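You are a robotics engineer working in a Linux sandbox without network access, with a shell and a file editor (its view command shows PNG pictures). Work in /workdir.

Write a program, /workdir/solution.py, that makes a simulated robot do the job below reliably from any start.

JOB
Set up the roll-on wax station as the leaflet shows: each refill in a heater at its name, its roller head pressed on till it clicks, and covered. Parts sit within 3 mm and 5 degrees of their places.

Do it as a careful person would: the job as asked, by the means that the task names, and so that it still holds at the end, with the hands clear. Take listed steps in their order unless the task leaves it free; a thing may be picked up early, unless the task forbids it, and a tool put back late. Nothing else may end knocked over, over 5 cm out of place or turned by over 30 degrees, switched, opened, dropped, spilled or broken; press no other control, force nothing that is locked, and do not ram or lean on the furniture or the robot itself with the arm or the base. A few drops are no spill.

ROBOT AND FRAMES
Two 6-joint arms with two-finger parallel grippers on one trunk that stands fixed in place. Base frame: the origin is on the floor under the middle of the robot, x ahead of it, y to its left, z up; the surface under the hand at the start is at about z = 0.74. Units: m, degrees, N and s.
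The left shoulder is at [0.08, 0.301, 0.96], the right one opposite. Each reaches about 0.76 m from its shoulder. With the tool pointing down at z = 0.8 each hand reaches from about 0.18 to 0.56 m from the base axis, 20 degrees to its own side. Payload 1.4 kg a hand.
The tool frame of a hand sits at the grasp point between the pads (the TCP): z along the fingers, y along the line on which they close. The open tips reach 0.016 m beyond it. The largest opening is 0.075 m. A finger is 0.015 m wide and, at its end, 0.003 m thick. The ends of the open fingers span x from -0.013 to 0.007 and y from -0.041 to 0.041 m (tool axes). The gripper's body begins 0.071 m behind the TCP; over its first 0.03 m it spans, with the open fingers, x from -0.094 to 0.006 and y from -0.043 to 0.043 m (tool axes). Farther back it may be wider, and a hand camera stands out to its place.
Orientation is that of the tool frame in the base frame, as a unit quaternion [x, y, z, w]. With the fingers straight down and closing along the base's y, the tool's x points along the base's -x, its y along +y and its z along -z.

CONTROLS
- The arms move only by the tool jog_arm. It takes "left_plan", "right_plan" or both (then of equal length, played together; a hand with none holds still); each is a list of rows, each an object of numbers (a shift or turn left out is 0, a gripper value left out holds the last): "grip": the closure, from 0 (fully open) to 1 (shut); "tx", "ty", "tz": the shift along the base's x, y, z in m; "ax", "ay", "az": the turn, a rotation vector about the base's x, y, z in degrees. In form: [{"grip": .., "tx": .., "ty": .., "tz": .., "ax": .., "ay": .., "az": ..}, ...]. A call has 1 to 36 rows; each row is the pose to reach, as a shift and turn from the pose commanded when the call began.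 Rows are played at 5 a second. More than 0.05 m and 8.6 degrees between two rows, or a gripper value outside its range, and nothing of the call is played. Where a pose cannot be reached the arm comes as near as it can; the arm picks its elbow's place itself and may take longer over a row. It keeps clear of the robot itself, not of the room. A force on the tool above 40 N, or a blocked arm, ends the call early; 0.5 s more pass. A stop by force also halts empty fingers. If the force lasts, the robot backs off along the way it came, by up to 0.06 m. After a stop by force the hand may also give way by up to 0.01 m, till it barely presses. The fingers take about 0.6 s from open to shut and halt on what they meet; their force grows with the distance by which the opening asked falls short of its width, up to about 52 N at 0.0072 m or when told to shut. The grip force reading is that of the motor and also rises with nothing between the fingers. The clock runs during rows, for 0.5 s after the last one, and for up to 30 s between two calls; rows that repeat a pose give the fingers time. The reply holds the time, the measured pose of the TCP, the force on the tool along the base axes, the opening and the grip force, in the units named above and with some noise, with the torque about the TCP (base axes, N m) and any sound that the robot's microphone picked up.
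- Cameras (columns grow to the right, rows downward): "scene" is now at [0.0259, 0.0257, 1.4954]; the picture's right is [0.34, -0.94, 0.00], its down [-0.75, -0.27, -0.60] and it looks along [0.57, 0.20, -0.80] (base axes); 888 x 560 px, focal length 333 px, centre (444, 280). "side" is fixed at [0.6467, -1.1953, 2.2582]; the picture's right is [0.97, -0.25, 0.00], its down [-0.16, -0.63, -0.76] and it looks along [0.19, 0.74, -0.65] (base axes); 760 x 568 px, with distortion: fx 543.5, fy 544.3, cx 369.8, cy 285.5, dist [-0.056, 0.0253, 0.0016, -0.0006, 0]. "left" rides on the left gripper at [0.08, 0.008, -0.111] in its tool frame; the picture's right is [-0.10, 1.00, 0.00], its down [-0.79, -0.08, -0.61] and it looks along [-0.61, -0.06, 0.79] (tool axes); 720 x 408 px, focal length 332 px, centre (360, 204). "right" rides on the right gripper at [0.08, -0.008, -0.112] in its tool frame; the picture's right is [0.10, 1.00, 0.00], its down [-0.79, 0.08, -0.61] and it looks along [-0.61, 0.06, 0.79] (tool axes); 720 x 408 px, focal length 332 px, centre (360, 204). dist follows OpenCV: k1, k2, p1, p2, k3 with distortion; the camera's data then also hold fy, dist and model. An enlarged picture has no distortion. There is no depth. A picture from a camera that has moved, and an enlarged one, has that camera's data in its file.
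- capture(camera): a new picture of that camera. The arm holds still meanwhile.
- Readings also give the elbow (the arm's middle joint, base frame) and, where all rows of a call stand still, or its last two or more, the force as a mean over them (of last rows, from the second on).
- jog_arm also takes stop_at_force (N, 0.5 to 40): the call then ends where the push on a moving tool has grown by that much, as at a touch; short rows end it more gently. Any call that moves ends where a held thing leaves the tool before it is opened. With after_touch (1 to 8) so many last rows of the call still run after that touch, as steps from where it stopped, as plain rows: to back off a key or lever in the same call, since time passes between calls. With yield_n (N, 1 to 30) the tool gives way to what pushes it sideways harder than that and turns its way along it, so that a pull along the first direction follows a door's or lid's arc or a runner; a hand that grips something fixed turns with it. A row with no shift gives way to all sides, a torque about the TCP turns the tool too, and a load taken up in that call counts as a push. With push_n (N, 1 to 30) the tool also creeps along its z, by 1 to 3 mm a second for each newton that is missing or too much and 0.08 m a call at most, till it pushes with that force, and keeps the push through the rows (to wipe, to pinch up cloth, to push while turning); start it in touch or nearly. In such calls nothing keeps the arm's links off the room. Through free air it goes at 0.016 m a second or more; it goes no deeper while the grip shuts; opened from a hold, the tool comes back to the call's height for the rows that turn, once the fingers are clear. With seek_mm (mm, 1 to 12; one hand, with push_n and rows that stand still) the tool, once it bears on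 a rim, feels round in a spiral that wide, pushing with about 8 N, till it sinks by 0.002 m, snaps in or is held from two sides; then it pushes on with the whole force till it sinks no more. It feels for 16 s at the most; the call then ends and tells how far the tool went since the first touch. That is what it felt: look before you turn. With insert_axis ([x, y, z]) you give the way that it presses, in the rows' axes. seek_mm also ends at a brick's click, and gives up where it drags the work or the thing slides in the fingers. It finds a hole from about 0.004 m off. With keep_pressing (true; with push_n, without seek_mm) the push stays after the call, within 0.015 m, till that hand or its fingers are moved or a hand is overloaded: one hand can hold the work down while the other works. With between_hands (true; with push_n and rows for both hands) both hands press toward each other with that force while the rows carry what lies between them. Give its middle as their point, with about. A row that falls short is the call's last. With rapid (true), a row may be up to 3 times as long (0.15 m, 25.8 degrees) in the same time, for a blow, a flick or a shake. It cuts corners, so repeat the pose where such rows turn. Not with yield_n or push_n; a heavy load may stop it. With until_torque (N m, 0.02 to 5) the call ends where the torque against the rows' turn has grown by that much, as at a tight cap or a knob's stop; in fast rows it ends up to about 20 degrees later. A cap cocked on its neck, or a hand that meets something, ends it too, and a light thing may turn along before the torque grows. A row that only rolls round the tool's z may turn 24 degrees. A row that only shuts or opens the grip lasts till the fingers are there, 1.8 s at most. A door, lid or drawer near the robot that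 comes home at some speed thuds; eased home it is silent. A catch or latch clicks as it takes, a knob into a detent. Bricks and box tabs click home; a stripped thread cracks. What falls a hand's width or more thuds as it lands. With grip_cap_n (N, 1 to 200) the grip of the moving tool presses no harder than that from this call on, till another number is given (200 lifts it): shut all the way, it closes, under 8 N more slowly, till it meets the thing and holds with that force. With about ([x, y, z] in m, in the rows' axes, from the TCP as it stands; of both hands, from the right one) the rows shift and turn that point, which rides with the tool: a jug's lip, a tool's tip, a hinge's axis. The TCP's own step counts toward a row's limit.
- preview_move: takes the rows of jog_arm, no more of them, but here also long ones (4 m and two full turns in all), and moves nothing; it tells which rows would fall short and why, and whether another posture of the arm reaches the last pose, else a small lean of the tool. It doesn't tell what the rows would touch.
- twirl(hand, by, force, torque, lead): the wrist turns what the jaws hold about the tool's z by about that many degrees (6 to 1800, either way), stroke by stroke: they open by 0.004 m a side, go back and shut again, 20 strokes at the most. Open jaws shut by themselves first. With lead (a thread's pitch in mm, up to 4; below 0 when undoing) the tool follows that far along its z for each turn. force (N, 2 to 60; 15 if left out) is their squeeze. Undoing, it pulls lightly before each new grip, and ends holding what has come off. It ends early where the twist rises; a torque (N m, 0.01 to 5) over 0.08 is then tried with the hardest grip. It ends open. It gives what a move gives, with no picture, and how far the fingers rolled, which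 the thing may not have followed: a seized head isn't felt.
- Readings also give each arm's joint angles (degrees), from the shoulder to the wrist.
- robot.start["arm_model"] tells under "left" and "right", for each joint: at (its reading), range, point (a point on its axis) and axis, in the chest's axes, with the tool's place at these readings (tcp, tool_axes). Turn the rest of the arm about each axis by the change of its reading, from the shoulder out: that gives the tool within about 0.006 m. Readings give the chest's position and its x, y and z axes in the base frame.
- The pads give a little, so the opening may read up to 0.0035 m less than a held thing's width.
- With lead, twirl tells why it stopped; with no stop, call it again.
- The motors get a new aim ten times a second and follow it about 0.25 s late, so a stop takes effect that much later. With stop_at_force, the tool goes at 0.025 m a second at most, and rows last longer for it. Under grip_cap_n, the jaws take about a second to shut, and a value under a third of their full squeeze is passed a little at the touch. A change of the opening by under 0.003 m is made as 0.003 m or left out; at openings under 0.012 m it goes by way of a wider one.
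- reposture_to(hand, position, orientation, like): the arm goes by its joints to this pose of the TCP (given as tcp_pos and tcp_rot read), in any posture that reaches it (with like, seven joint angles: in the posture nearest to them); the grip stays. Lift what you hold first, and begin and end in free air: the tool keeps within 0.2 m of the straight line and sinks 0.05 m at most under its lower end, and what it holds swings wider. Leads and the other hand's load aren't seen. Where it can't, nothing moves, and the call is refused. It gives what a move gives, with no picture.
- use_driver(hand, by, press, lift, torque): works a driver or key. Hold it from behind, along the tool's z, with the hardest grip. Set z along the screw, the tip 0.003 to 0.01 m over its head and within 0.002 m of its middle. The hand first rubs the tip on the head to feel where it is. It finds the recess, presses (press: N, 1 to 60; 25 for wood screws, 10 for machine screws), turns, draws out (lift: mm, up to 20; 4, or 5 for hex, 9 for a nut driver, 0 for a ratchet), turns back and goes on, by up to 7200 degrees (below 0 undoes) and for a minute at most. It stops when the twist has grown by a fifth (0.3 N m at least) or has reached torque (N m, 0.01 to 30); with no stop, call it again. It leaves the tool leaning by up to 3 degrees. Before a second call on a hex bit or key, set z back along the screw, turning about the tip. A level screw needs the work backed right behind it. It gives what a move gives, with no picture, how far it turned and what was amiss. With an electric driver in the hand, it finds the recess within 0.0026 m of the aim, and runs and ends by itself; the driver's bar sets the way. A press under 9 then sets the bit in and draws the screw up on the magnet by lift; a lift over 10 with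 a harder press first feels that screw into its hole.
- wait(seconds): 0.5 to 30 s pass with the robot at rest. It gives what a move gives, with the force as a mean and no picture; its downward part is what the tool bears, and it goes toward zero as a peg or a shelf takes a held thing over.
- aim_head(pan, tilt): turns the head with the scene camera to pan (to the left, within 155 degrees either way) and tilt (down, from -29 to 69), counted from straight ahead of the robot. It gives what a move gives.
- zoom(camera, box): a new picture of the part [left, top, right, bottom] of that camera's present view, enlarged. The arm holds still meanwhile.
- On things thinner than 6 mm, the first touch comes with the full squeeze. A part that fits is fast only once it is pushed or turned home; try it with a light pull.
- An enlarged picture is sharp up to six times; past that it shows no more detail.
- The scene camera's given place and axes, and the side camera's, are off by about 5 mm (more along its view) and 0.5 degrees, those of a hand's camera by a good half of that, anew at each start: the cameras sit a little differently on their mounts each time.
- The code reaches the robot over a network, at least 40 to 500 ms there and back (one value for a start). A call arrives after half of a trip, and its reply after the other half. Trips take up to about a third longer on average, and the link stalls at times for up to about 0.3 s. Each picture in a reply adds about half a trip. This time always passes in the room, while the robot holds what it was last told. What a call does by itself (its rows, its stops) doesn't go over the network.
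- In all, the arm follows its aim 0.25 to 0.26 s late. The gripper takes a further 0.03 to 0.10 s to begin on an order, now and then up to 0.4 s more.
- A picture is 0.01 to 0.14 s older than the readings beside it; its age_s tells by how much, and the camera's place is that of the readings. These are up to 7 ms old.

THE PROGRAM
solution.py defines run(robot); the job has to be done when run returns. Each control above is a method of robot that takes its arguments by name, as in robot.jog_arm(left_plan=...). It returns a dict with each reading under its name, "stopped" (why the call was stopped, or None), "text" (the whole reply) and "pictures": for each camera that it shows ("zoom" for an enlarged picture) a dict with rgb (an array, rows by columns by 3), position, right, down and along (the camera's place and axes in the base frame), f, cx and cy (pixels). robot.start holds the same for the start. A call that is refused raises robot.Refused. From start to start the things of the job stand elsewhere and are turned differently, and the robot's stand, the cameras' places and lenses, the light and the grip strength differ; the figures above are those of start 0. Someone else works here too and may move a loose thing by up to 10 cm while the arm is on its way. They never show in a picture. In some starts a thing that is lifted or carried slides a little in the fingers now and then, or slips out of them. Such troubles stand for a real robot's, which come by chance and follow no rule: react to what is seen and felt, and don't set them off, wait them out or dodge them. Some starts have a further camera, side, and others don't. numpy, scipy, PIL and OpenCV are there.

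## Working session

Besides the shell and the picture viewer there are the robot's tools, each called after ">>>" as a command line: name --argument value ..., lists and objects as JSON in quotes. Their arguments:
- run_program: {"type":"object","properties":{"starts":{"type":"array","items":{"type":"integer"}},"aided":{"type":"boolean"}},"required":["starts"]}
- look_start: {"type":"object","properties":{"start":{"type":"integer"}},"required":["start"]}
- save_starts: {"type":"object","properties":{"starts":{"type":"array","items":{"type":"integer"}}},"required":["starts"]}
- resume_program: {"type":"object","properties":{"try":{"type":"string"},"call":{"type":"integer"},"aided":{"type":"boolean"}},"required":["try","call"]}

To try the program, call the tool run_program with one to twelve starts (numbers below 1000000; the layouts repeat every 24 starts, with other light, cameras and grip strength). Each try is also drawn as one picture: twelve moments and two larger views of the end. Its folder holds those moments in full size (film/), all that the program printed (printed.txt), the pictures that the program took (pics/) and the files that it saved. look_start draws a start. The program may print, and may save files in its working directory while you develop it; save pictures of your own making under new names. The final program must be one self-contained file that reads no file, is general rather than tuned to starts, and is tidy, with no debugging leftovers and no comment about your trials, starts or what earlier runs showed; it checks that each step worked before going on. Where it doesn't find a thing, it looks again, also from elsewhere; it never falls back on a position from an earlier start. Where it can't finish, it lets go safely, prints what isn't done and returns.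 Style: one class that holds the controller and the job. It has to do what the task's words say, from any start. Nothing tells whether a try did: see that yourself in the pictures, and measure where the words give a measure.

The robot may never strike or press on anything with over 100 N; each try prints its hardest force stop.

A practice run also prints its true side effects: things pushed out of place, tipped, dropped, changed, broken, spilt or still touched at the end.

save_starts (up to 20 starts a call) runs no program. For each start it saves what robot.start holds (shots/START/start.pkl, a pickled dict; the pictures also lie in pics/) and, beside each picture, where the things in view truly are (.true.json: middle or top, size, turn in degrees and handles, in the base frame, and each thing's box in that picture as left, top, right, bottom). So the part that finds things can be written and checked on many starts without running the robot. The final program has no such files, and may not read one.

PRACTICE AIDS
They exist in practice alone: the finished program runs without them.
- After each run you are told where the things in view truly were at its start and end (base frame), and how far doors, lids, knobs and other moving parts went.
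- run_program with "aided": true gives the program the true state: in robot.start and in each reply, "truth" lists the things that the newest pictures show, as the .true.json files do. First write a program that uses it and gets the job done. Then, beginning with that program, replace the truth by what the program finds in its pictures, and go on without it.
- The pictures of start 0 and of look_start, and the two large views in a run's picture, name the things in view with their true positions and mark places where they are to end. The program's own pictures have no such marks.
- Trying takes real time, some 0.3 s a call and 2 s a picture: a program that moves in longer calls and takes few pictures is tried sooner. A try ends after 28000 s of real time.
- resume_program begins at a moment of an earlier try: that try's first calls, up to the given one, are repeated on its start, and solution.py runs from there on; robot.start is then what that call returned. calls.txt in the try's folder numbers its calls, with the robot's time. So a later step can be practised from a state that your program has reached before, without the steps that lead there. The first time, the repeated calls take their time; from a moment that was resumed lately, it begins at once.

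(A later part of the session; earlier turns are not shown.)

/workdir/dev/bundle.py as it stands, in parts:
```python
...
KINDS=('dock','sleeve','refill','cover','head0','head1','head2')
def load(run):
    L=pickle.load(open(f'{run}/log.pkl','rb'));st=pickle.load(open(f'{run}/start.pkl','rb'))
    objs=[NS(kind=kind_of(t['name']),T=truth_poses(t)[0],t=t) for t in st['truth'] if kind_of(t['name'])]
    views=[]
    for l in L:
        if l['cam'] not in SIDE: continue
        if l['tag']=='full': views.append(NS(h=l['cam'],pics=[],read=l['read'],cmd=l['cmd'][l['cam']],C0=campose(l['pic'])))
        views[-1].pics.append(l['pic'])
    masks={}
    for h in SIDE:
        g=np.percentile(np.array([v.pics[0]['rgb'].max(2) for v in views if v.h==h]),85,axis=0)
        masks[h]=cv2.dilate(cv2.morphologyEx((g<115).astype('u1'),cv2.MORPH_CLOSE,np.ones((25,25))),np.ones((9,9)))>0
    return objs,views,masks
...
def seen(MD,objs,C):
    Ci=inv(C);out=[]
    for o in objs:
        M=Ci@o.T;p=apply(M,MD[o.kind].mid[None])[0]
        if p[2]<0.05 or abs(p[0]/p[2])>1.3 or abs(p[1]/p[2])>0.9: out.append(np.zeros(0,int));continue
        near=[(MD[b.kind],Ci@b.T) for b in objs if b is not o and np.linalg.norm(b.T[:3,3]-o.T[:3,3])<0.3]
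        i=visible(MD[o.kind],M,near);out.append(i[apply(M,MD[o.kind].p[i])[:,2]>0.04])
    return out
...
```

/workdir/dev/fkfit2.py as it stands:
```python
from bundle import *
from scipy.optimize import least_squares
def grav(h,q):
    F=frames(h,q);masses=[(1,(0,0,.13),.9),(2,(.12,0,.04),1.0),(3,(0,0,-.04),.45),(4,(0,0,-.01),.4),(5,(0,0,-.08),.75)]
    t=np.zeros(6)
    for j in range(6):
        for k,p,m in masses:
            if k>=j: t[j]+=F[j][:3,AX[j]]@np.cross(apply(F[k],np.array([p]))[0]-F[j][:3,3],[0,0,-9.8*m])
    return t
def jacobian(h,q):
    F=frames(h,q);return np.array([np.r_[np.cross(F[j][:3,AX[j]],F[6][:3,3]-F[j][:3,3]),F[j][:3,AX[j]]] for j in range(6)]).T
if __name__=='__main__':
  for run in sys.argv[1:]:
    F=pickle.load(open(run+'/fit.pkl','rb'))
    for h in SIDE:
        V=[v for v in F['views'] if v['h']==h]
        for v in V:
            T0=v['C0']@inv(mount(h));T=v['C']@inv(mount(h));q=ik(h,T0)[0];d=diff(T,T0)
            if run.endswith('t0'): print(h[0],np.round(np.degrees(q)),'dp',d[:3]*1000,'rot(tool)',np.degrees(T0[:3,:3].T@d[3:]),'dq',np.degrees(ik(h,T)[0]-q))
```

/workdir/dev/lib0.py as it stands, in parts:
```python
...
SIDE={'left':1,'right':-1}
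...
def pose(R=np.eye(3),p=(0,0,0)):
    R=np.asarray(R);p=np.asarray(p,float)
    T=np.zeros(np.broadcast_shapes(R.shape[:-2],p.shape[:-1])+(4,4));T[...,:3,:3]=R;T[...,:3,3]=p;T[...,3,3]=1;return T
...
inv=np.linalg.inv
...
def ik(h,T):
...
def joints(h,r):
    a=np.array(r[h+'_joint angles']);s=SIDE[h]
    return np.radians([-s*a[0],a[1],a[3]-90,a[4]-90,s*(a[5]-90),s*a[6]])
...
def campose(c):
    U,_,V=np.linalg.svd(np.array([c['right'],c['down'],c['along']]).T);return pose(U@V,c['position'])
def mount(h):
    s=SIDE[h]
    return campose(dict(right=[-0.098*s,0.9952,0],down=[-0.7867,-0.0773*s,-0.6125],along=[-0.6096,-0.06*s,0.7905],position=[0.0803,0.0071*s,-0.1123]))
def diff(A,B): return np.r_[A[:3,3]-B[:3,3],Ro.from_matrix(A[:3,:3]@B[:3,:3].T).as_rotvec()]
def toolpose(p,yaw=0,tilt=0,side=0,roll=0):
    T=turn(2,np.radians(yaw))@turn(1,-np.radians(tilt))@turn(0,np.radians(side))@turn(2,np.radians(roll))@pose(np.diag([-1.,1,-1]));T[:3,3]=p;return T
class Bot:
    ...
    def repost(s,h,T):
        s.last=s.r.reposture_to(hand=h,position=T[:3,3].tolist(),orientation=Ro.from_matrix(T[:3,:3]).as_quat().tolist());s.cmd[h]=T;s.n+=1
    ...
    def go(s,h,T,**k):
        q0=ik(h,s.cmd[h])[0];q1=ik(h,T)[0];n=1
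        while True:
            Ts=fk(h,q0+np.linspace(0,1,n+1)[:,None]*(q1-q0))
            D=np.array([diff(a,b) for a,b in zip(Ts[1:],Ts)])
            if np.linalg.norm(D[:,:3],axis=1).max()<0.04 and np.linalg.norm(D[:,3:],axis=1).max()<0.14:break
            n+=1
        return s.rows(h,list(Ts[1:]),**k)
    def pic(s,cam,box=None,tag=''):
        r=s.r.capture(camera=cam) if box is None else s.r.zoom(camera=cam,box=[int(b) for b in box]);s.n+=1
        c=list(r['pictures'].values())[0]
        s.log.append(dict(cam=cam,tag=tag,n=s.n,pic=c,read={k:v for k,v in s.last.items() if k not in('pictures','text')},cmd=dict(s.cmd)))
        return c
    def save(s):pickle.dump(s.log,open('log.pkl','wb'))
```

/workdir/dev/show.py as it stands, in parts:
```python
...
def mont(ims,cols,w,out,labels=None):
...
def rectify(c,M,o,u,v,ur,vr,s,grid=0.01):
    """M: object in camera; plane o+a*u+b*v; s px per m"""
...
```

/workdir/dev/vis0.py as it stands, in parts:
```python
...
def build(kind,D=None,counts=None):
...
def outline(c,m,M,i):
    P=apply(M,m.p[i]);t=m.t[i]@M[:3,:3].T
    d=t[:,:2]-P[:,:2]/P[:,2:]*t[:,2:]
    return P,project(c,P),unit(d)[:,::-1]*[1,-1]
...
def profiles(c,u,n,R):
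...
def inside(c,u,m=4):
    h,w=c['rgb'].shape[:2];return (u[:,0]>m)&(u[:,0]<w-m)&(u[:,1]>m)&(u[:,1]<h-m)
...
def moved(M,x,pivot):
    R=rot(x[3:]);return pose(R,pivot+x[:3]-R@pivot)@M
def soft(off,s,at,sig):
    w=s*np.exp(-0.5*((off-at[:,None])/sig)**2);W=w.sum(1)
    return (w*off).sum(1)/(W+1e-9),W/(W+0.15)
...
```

```bash
cd /workdir; cat > /tmp/t.py <<'EOF'
import sys,glob;sys.path.insert(0,'/workdir/dev')
from fkfit2 import *
run=sorted(glob.glob('runs/*_start0'))[-1]
for i,(h,k,a,q,r) in enumerate(pickle.load(open(run+'/fr.pkl','rb'))):
    if k=='step' and (h=='right' and i%2): continue
    T=fk(h,q+np.radians(a));print(h[0],k,a,np.degrees(joints(h,r)-q).round(1),(tcp(h,r)[:3,3]-T[:3,3])*1000,r[h+'_ft_force'])
L=pickle.load(open(run+'/log.pkl','rb'))
print([(l['tag'],l['read'][l['cam']+'_gripper_width']) for l in L if l['tag'].startswith('ownz')])
mont([l['pic']['rgb'] for l in L if l['tag'] in('other','head')]+[l['pic']['rgb'] for l in L if l['tag'] in('own0.6','own1','ownz0.6','ownz1') and l['cam']=='right'],3,600,'/tmp/a.png')
EOF
python3 /tmp/t.py
```

```text
l step 0.25 [ 0.3 -0.9  1.4  0.2 -0.2 -0.2] [-4.46  1.76  3.27] [-7.4, 4.5, -2.1]
l step 0.5 [ 0.5 -0.7  1.3  0.1 -0.   0.3] [-1.76 -0.79  6.89] [-3.8, 2.2, -0.4]
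l step 0.75 [ 0.5 -0.   1.2  0.6  0.2  0.4] [-2.51 -2.75  4.39] [-3.4, 0.7, -0.8]
l step 1.0 [ 0.7 -0.1  1.4  0.5  0.5  0.7] [-1.   -3.52  7.74] [-0.2, -0.5, -0.3]
l step 1.25 [1.1 0.4 1.4 0.7 0.7 0.7] [ 0.56 -3.09  7.76] [1.4, -1.0, 1.1]
l step 1.5 [1.3 0.6 1.8 0.8 1.  1.1] [ 0.08 -3.17  6.84] [-0.2, 1.5, 1.0]
l step 1.75 [1.5 0.6 1.9 0.9 1.4 1.3] [ 1.85 -4.36 10.28] [0.7, -0.3, 0.8]
l step 2.0 [1.7 1.1 1.9 1.2 1.7 1.5] [ 2.18 -4.85  9.68] [0.4, -1.1, 0.2]
l step 2.25 [1.9 1.3 2.1 1.6 2.1 1.9] [ 1.56 -5.04  9.74] [1.1, 0.0, 1.2]
l step 2.5 [2.1 1.6 2.5 2.2 2.5 2.2] [-0.01 -4.14  8.17] [-2.3, 1.0, -0.1]
l step 2.25 [2.  1.6 2.5 2.1 2.4 2.2] [-1.14 -1.44  4.34] [-1.5, 0.8, -0.2]
l step 2.0 [2.  1.6 2.4 2.  2.3 2.2] [-1.32  1.45  1.18] [0.5, 0.2, 0.5]
l step 1.75 [1.8 1.5 2.5 1.9 2.1 2. ] [-2.95  2.84 -2.12] [3.5, -0.1, -0.2]
l step 1.5 [1.8 1.5 2.2 1.4 1.9 1.7] [-1.12  4.43 -3.86] [5.5, -1.9, 0.9]
l step 1.25 [1.4 1.5 2.1 1.4 1.6 1.6] [-2.74  4.01 -7.14] [-0.5, -0.5, -1.0]
l step 1.0 [1.3 1.5 1.5 1.4 1.4 1.5] [-2.    4.88 -7.66] [3.9, -1.8, -0.2]
l step 0.75 [1.  1.5 1.4 1.3 1.3 1.1] [ -3.51   5.15 -11.31] [-1.9, 1.4, -2.9]
l step 0.5 [0.8 1.4 1.2 1.  0.7 0.6] [ -2.86   5.41 -12.21] [2.3, -0.5, -0.3]
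l step 0.25 [0.6 1.3 0.7 0.9 0.7 0.7] [ -2.16   6.06 -13.13] [1.4, -0.4, -1.6]
l step 0.0 [0.4 1.2 0.2 0.7 0.4 0.4] [ -1.5   5.5 -12.9] [3.3, -2.1, -0.3]
l step -0.25 [0.1 1.  0.  0.6 0.2 0.2] [ -1.79   5.73 -13.8 ] [1.0, -0.2, -2.2]
l step -0.5 [-0.2  0.5  0.1 -0.3 -0.   0. ] [ -0.82   4.45 -12.54] [-0.6, -0.3, -0.7]
l step -0.75 [-0.4  0.3  0.  -0.5 -0.3 -0.3] [ -1.79   5.35 -14.01] [-0.4, 1.0, -2.2]
l step -1.0 [-0.7  0.2 -0.7 -0.5 -0.6 -0.6] [ -0.91   4.85 -13.62] [-1.9, 1.3, -1.4]
l step -1.25 [-0.9  0.1 -1.  -0.6 -0.9 -0.9] [ -1.37   4.83 -15.06] [0.0, 0.8, -1.0]
l step -1.5 [-1.2 -0.5 -1.  -1.4 -1.2 -1.1] [ -0.37   3.89 -12.33] [1.3, -1.1, 0.0]
l step -0.75 [-1.  -0.4 -1.1 -1.1 -0.6 -0.9] [ 1.41 -2.95  0.19] [3.6, -1.4, 0.7]
l step 0.0 [-0.3 -0.3  0.1 -0.4 -0.2 -0.3] [-0.7 -3.1  2.5] [-5.4, 3.7, -2.1]
l step 0.75 [0.4 0.1 0.1 0.5 0.5 0.5] [ 1.39 -5.55 10.29] [0.3, -1.3, 0.7]
l step 1.5 [1.  0.7 1.  1.1 1.4 1.1] [ 1.48 -5.77 10.04] [2.4, -1.5, 1.2]
l wait 1.5 [1.  0.7 1.  1.1 1.4 1.1] [ 1.38 -5.87  9.84] [0.0, -0.9, 0.7]
l dither 0 [-0.   0.2  0.4 -0.2 -0.   0. ] [-0.7  0.1 -3.3] [-0.3, 0.4, -0.7]
l dither 0 [-0.1  0.1  0.   0.2  0.1  0. ] [-1.1 -0.4 -0.9] [-3.2, 1.6, -1.4]
l dither 0 [-0.1  0.2  0.2  0.1  0.2  0.1] [-1.2  0.3 -3.4] [4.7, -3.2, 1.9]
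l dither 0 [-0.   0.1  0.1 -0.2  0.1 -0.1] [ 0.3 -0.2 -0.8] [0.5, 0.0, -0.1]
r step 0.5 [ 0.1 -0.4  0.5  0.5  0.7  0.5] [ 1.49 -2.65  7.6 ] [2.4, 1.3, 2.7]
r step 1.0 [0.8 0.2 0.6 0.6 0.7 0.8] [ 4.24 -0.23  9.86] [2.5, 1.5, 1.1]
r step 1.5 [1.2 0.8 1.4 1.1 1.  1.1] [ 3.72 -1.64  7.26] [-4.4, -3.3, -0.6]
r step 2.0 [1.7 1.3 2.2 1.3 1.5 1.6] [ 3.84 -2.29  6.02] [-4.6, -2.2, -0.8]
r step 2.5 [2.2 1.6 2.3 2.  1.9 2.2] [ 5.   -1.16  9.61] [-0.2, 0.2, 1.2]
r step 2.0 [2.1 1.6 2.3 2.  1.8 2. ] [-0.96 -0.09  2.02] [1.8, 2.0, 0.9]
r step 1.5 [1.8 1.7 1.5 2.2 1.7 1.9] [-4.78  1.26 -3.04] [-2.8, -1.8, -1.3]
r step 1.0 [1.3 1.6 1.2 1.8 1.4 1.2] [-5.76  1.27 -7.34] [4.2, 3.0, 1.2]
r step 0.5 [0.7 1.6 0.9 1.  1.2 1. ] [ -5.31   1.35 -12.5 ] [-3.0, -1.7, -1.9]
r step 0.0 [0.3 1.1 0.4 0.1 0.5 0.3] [ -3.8   2.4 -11.6] [3.0, 1.3, -0.2]
r step -0.5 [-0.3  0.6  0.1 -0.   0.  -0.1] [ -5.44   0.51 -14.15] [-3.9, -0.6, -2.5]
r step -1.0 [-1.  -0.1 -0.4 -0.9 -0.4 -0.7] [ -3.01   0.29 -12.04] [-3.3, -0.6, -1.6]
r step -1.5 [-1.3 -0.5 -1.  -1.2 -0.9 -1.2] [ -4.01   1.73 -12.46] [0.5, -0.3, -1.6]
r step 0.0 [-0.1 -0.5  0.2 -0.7 -0.6 -0.4] [ 3.1 -0.8  4.9] [0.5, 1.0, -0.3]
r step 1.5 [1.4 0.6 1.2 1.2 0.6 1.1] [ 3.82 -1.34  9.56] [-2.4, -1.4, 1.1]
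r wait 1.5 [1.4 0.6 1.2 1.2 0.6 1.1] [ 3.82 -1.44  9.66] [-0.6, -0.9, 0.6]
r dither 0 [-0.1 -0.1  0.4 -0.1  0.2 -0.1] [-1.3 -0.3 -1.7] [-3.1, -1.9, -1.7]
r dither 0 [ 0.   0.4  0.4 -0.1  0.   0.1] [-1.  -0.5 -5.2] [-2.0, -1.5, 0.4]
r dither 0 [ 0.   0.3  0.3 -0.2  0.  -0.1] [-0.7 -0.1 -4.5] [-1.9, -1.2, -0.4]
r dither 0 [ 0.   0.4  0.1  0.2 -0.2 -0. ] [-0.9 -0.9 -4.4] [-2.9, -1.4, -2.8]
[('ownz0', 0.0751), ('ownz0.2', 0.06), ('ownz0.4', 0.0449), ('ownz0.6', 0.0299), ('ownz0.8', 0.0151), ('ownz1', 0.0), ('ownz0', 0.0751), ('ownz0.2', 0.06), ('ownz0.4', 0.0449), ('ownz0.6', 0.0299), ('ownz0.8', 0.0151), ('ownz1', 0.0)]
```

View /tmp/a.png

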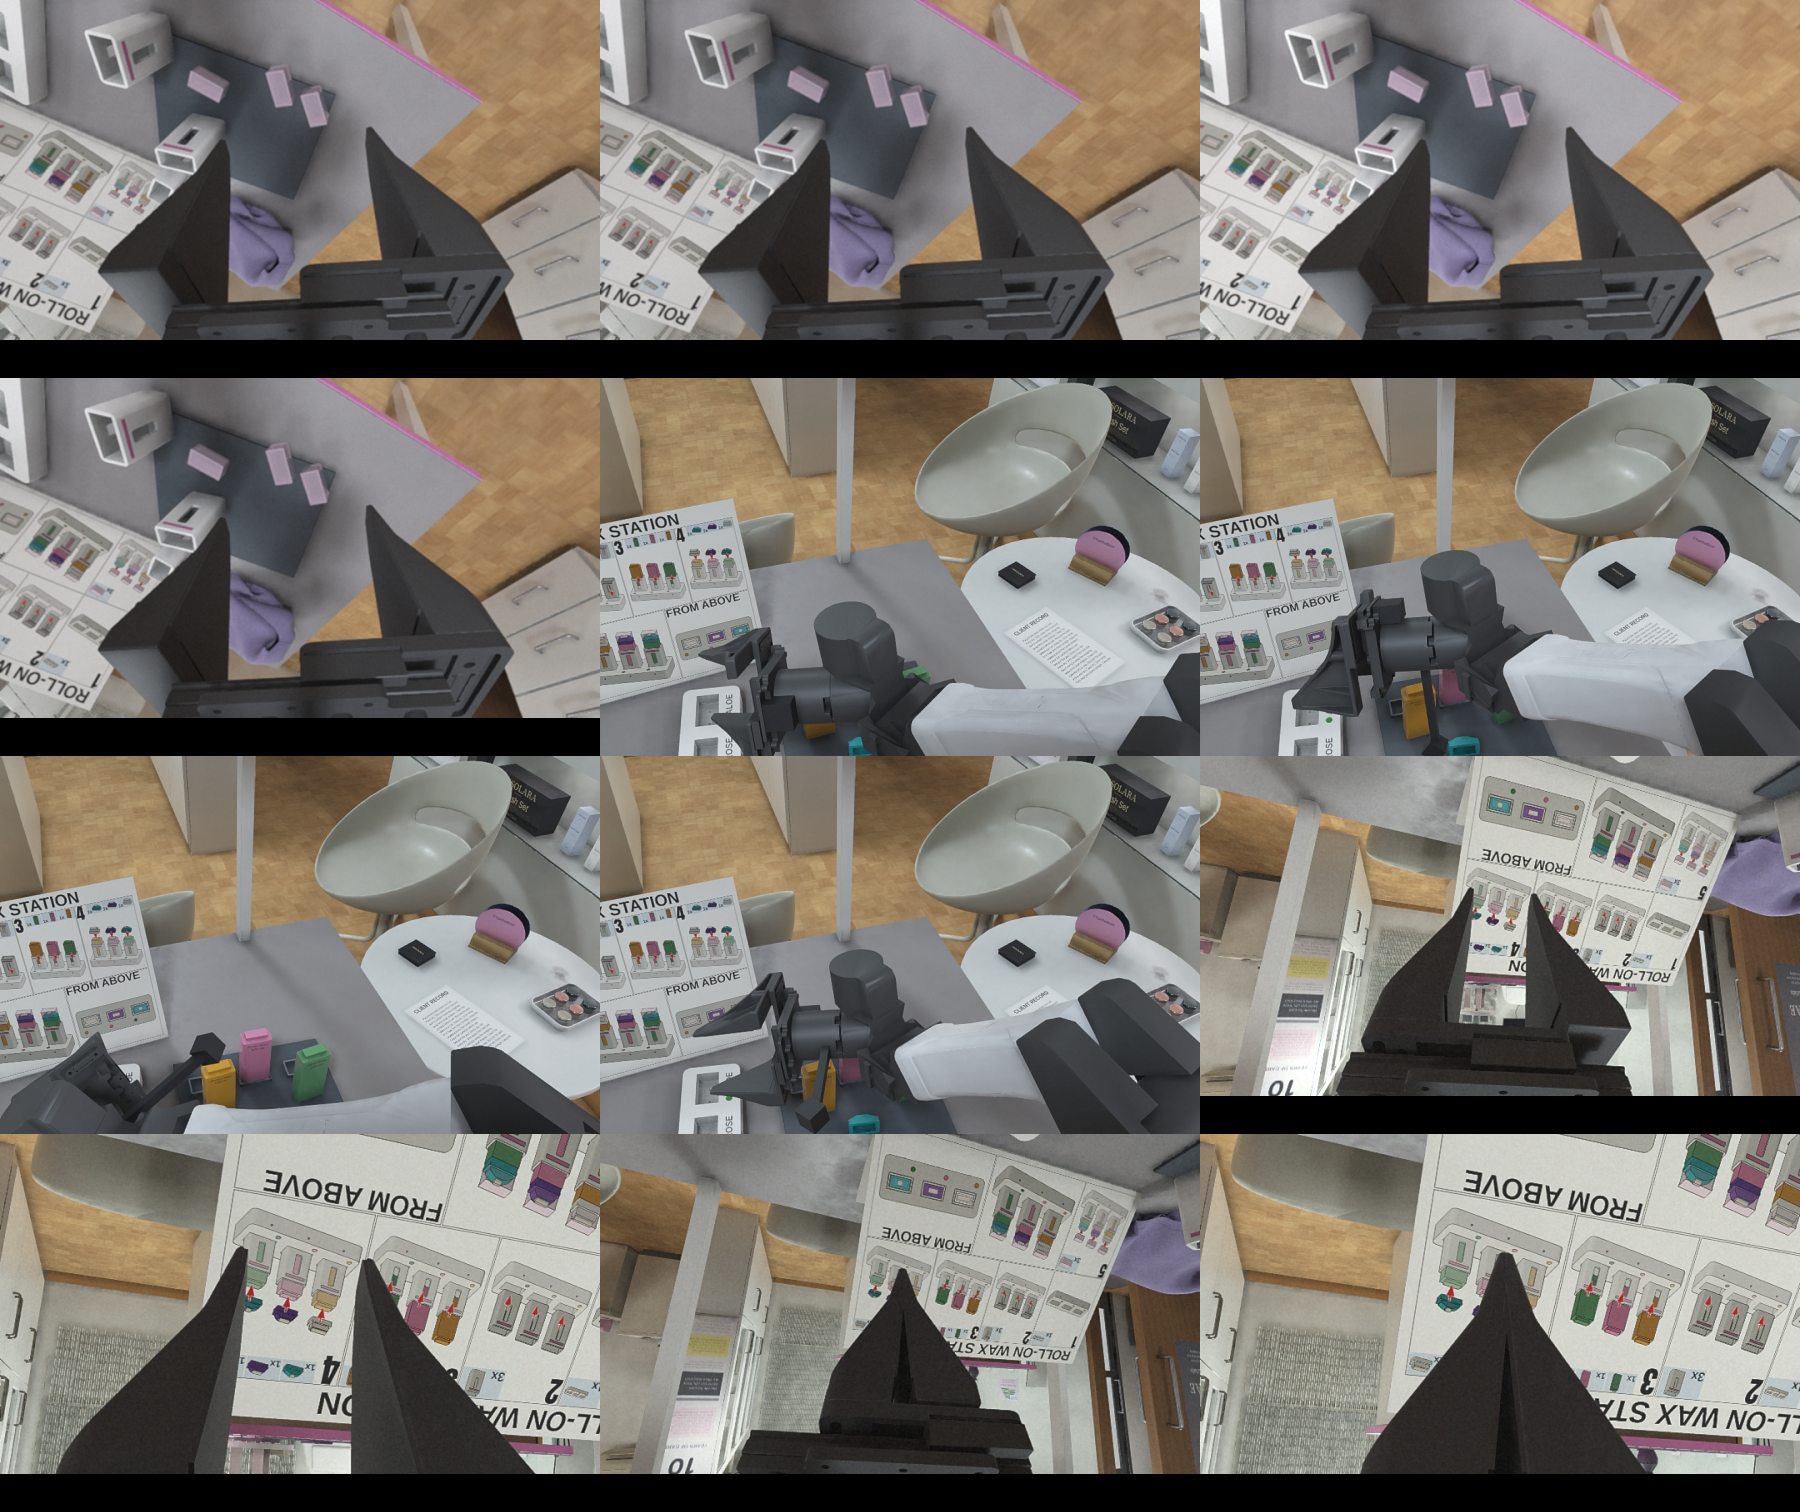

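```bash
cd /workdir
cat > solution.py <<'EOF'
import sys;sys.path.insert(0,'/workdir/dev')
from lib0 import *
def unit(v): return v/np.linalg.norm(v)
def run(robot):
    b=Bot(robot)
    pickle.dump(robot.start,open('start.pkl','wb'))
    park={h:toolpose([0.2,0.52*SIDE[h],1.0],yaw=50*SIDE[h]) for h in SIDE}
    for h in SIDE: b.repost(h,toolpose([0.3,0.35*SIDE[h],1.0],tilt=10)); b.go(h,park[h])
    b.last=robot.aim_head(pan=0,tilt=45)
    c=b.pic('scene',tag='full');C=campose(c)
    b.pic('scene',[300,180,700,432],tag='calib')
    b.pic('scene',[330,160,530,286],tag='leaflet')
    p=np.array([0.45,0.03,1.08]);d=unit(p-C[:3,3])
    for ax,sg,g in ((1,1,0),(1,-1,0.6),(0,1,0),(0,-1,0),(0,1,0.65)):
        best=None
        for a in np.radians(np.arange(0,360,5)):
            e1=unit(np.cross(d,[0,0,1]));e2=np.cross(d,e1);z=np.cos(a)*e1+np.sin(a)*e2
            R=np.array([np.cross(sg*d,z),sg*d,z]).T if ax==1 else np.array([sg*d,np.cross(z,sg*d),z]).T
            T=pose(R,p+0.06*z);q,m=ik('right',T)
            if best is None or m>best[0]: best=(m,T)
        print(ax,sg,best[0])
        if best[0]<0.02: continue
        T=best[1];b.go('right',T,grip=g);b.last=robot.wait(seconds=.5)
        v=(inv(C)@T@[-0.01,0,-0.11,1])[:3];u=c['f']*v[:2]/v[2]+[444,280]
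        b.pic('scene',[u[0]-160,u[1]-101,u[0]+160,u[1]+101],tag='head')
    b.save()
EOF
```

```text
(no output)
```

>>> run_program --starts '[0]' --aided true

```text
start 0: the program ran to its end; ended at 35 s after 20 calls; force stops 0; side effects: none; picture: runs/008_start0/film.png
truly, at the start (base frame, m): wax heater dock middle [0.486, 0.042, 0.759], turned -8.0 degrees; heater sleeve middle [0.493, 0.363, 0.798], turned -71.0 degrees; honey wax refill middle [0.501, -0.137, 0.807], turned -88.0 degrees; roller cover middle [0.362, 0.498, 0.76], turned -136.0 degrees; heater sleeve middle [0.39, 0.268, 0.798], turned -162.0 degrees; rose wax refill middle [0.547, -0.212, 0.807], turned -93.0 degrees; roller cover middle [0.36, 0.444, 0.76], turned 39.0 degrees; heater sleeve middle [0.581, 0.348, 0.798], turned 172.0 degrees; aloe wax refill middle [0.491, -0.288, 0.807], turned -84.0 degrees; roller cover middle [0.413, 0.35, 0.76], turned -91.0 degrees; wide roller head middle [0.343, -0.241, 0.751], turned 76.0 degrees; medium roller head middle [0.395, -0.14, 0.759], turned 75.0 degrees; narrow roller head middle [0.451, -0.196, 0.759], turned 83.0 degrees; right wax station board middle [0.492, -0.209, 0.748], turned -93.0 degrees; left wax station board middle [0.475, 0.403, 0.744], turned -80.0 degrees
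truly, at the end (base frame, m): wax heater dock middle [0.486, 0.042, 0.759], turned -8.0 degrees; heater sleeve middle [0.493, 0.363, 0.798], turned -71.0 degrees; honey wax refill middle [0.501, -0.137, 0.807], turned -88.0 degrees; roller cover middle [0.362, 0.498, 0.76], turned -136.0 degrees; heater sleeve middle [0.39, 0.268, 0.798], turned -162.0 degrees; rose wax refill middle [0.547, -0.212, 0.807], turned -93.0 degrees; roller cover middle [0.36, 0.444, 0.76], turned 39.0 degrees; heater sleeve middle [0.581, 0.348, 0.798], turned 172.0 degrees; aloe wax refill middle [0.491, -0.288, 0.807], turned -84.0 degrees; roller cover middle [0.413, 0.35, 0.76], turned -91.0 degrees; wide roller head middle [0.343, -0.241, 0.751], turned 76.0 degrees; medium roller head middle [0.395, -0.14, 0.759], turned 75.0 degrees; narrow roller head middle [0.451, -0.196, 0.759], turned 83.0 degrees; wax station leaflet middle [0.76, 0.132, 0.873], turned -86.0 degrees; left wax station board middle [0.475, 0.403, 0.744], turned -80.0 degrees; right wax station board middle [0.492, -0.209, 0.748], turned -93.0 degrees
1 1 0.019931736728136862
1 -1 0.5251525525846734
0 1 0.5904293379454777
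0 -1 0.24703608580283554
0 1 0.5904293379454777
```

```bash
cd /workdir; cat > dev/gripview.py <<'EOF'
import sys,glob;sys.path.insert(0,'/workdir/dev')
from fkfit2 import *
run='runs/008_start0'
L=pickle.load(open(run+'/log.pkl','rb'));st=pickle.load(open(run+'/start.pkl','rb'))
F=pickle.load(open('runs/005_start0/fit.pkl','rb'));DIM.update(json.load(open('dev/dim.json')));MD={k:build(k) for k in KINDS}
V=[v for v in F['views'] if v['h']=='right'];h='right'
def true(x,T0):
    X=x.reshape(4,6);q=ik(h,T0)[0];return pose(rot(X[3,3:]),X[3,:3])@fk(h,q+X[0]+X[1]*grav(h,q))
s=least_squares(lambda x:np.r_[np.concatenate([diff(v['C'],true(x,v['C0']@inv(mount(h)))@mount(h)@pose(rot(x[15:18]),x[12:15]))*[1000,1000,1000,230,230,230] for v in V]),x*np.r_[[15]*6,[50]*6,[250]*3,[100]*3,[30]*6]],np.zeros(24))
objs=[NS(kind=k,T=T) for k,T in F['objs']]
c=L[1]['pic'];C=campose(c);Ci=inv(C)
for sig in [8]*5+[5]*8+[3]*8+[1.5]*8+[1]*5:
    S=seen(MD,objs,inv(Ci));P,u,n=[np.concatenate(x) for x in zip(*[outline(c,MD[o.kind],Ci@o.T,i) for o,i in zip(objs,S)])];k=inside(c,u);P,u,n=P[k],u[k],n[k]
    off,sg=profiles(c,u,n,int(3*sig)+1);r,w=soft(off,sg,np.zeros(len(P)),sig);J=jac(c,P,n,np.zeros(3))
    Ci=moved(Ci,1.4*np.linalg.solve(J.T@(J*w[:,None])+np.eye(6)*1e4,J.T@(w*r)),np.zeros(3))
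print(w.mean(),diff(inv(Ci),C))
if __name__=='__main__':
  ims=[]
  for l in L[3:]:
    T=true(s.x,tcp(h,l['read']));M=Ci@T;e=inv(M)[:3,3];print(e,l['read']['right_gripper_width'])
    if abs(e[1])>abs(e[0]): ims.append(rectify(l['pic'],M,[0,0,0],[0,0,1],[1,0,0],(-.28,.03),(-.12,.11),2800))
    else: ims.append(rectify(l['pic'],M,[-0.01*0,0,0],[0,0,1],[0,1,0],(-.28,.03),(-.115,.115),2800))
  mont(ims,2,868,'/tmp/a.png')
  print([t for l in L for t in l['read'].get('truth',[]) if 'leaflet' in t['name']][:1])
EOF
python3 dev/gripview.py
```

```text
0.7474952155042723 [ 0.   -0.01  0.    0.01  0.01 -0.  ]
[-0.03  0.58 -0.06] 0.0302
[-0.6  -0.02 -0.06] 0.0751
[ 0.59  0.03 -0.06] 0.0751
[-0.6  -0.01 -0.06] 0.0264
[{'name': 'wax station leaflet', 'centre': [0.76, 0.132, 0.873], 'size': [0.42, 0.193, 0.265], 'yaw': -86.0, 'tilt': 0, 'foot_top_z': [0.74, 1.005]}]
```

View /tmp/a.png

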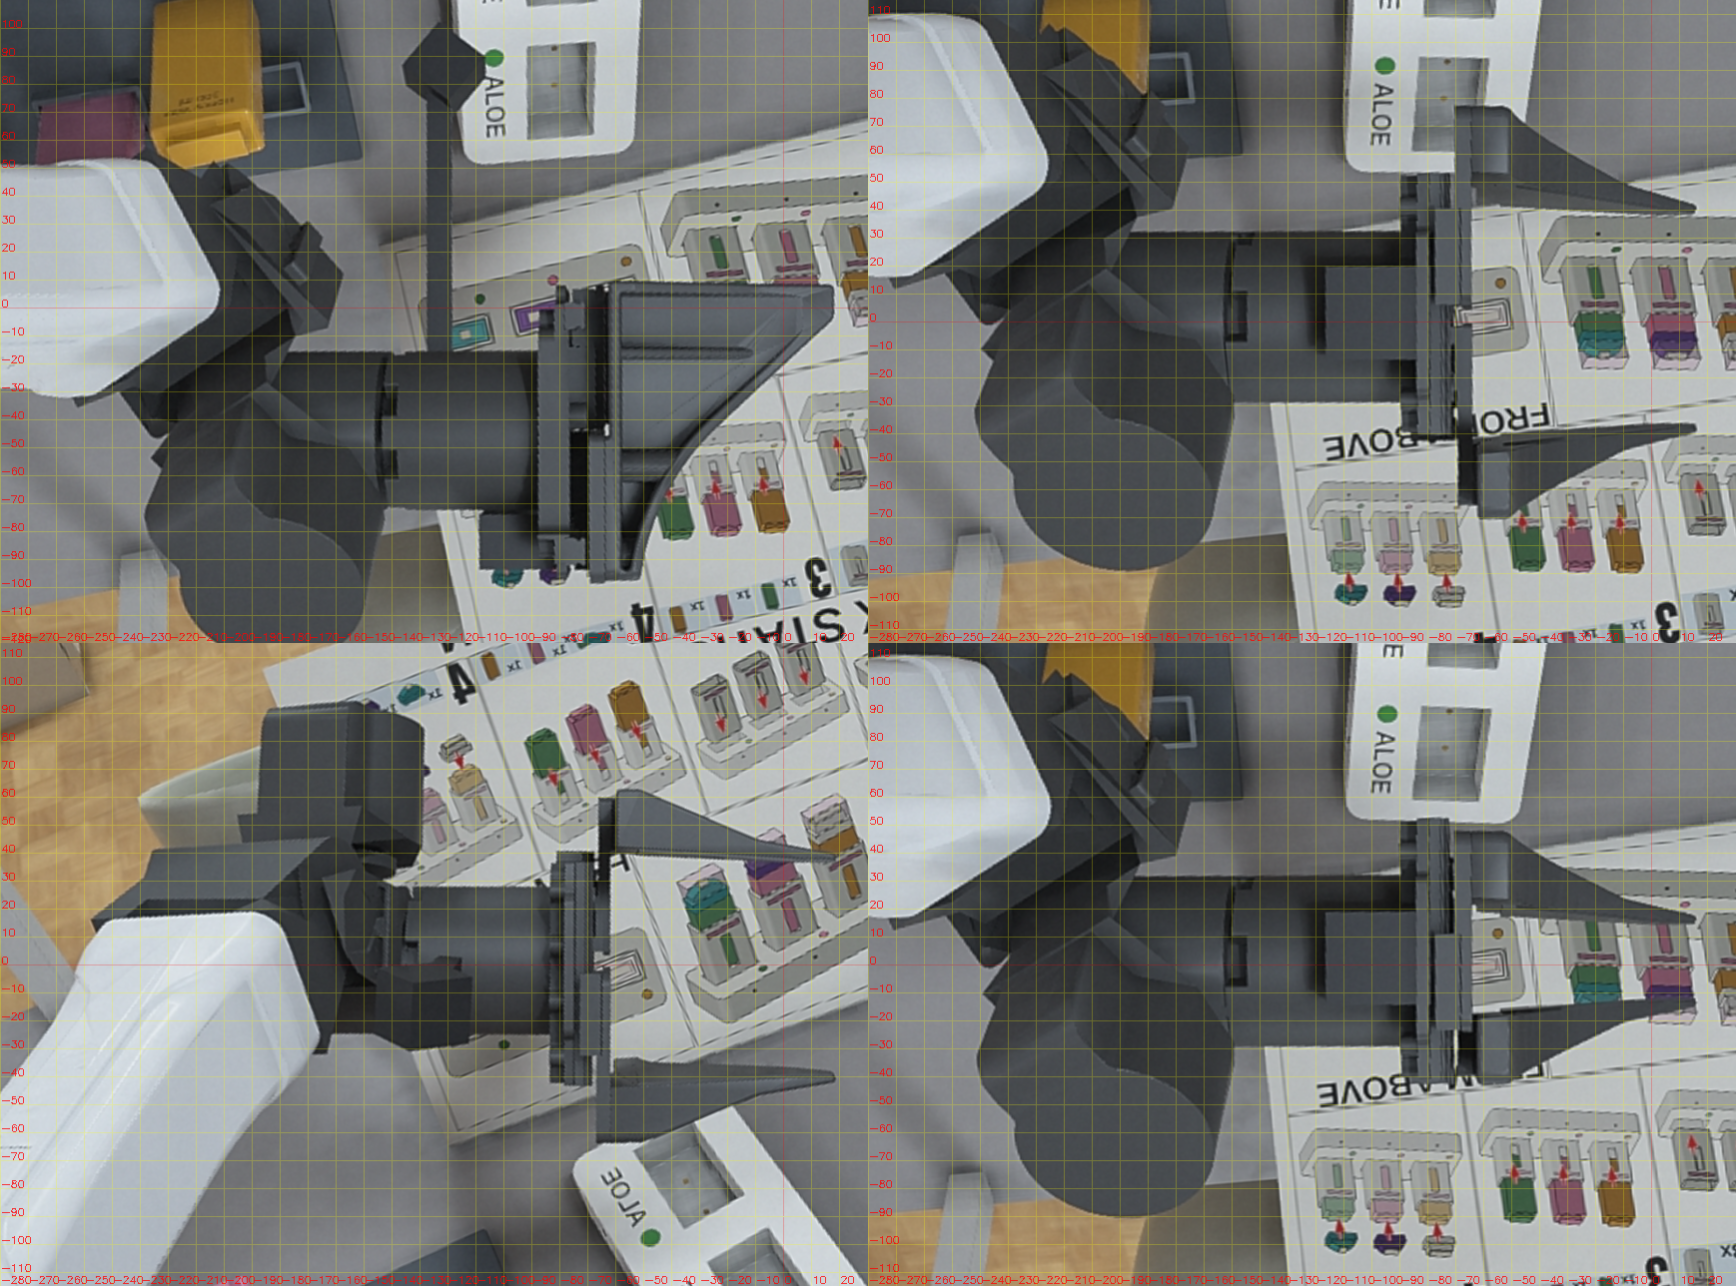

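```bash
cd /workdir
cat > /tmp/t.py <<'EOF'
import sys,glob;sys.path.insert(0,'/workdir/dev')
from fkfit2 import *
D=pickle.load(open('runs/007_start0/fr.pkl','rb'))
for H in SIDE:
    E=[];TA=[]
    for h,k,a,q,r in D:
        if h!=H: continue
        qq=joints(h,r);E.append(q+np.radians(a)-qq);TA.append(jacobian(h,qq).T@np.r_[r[h+'_ft_force'],r[h+'_torque']])
    E=np.array(E);TA=np.array(TA)
    for j in range(6):
        p=np.polyfit(E[:,j],TA[:,j],1);print(H,j,p,np.std(TA[:,j]-np.polyval(p,E[:,j])).round(2),np.std(TA[:,j]).round(2))
EOF
python3 /tmp/t.py
```

```text
left 0 [-27.93   0.05] 0.27 0.31
left 1 [-18.67   0.18] 0.53 0.59
left 2 [-52.25  -0.18] 0.91 0.98
left 3 [-1.24  0.02] 0.73 0.73
left 4 [-8.2   0.01] 0.09 0.1
left 5 [-3.95 -0.  ] 0.04 0.05
right 0 [-27.49   0.01] 0.27 0.29
right 1 [-29.38   0.16] 0.54 0.68
right 2 [-43.76   0.12] 1.0 1.03
right 3 [-11.02   0.18] 0.71 0.72
right 4 [-4.69  0.  ] 0.1 0.1
right 5 [-2.53 -0.  ] 0.04 0.04
```

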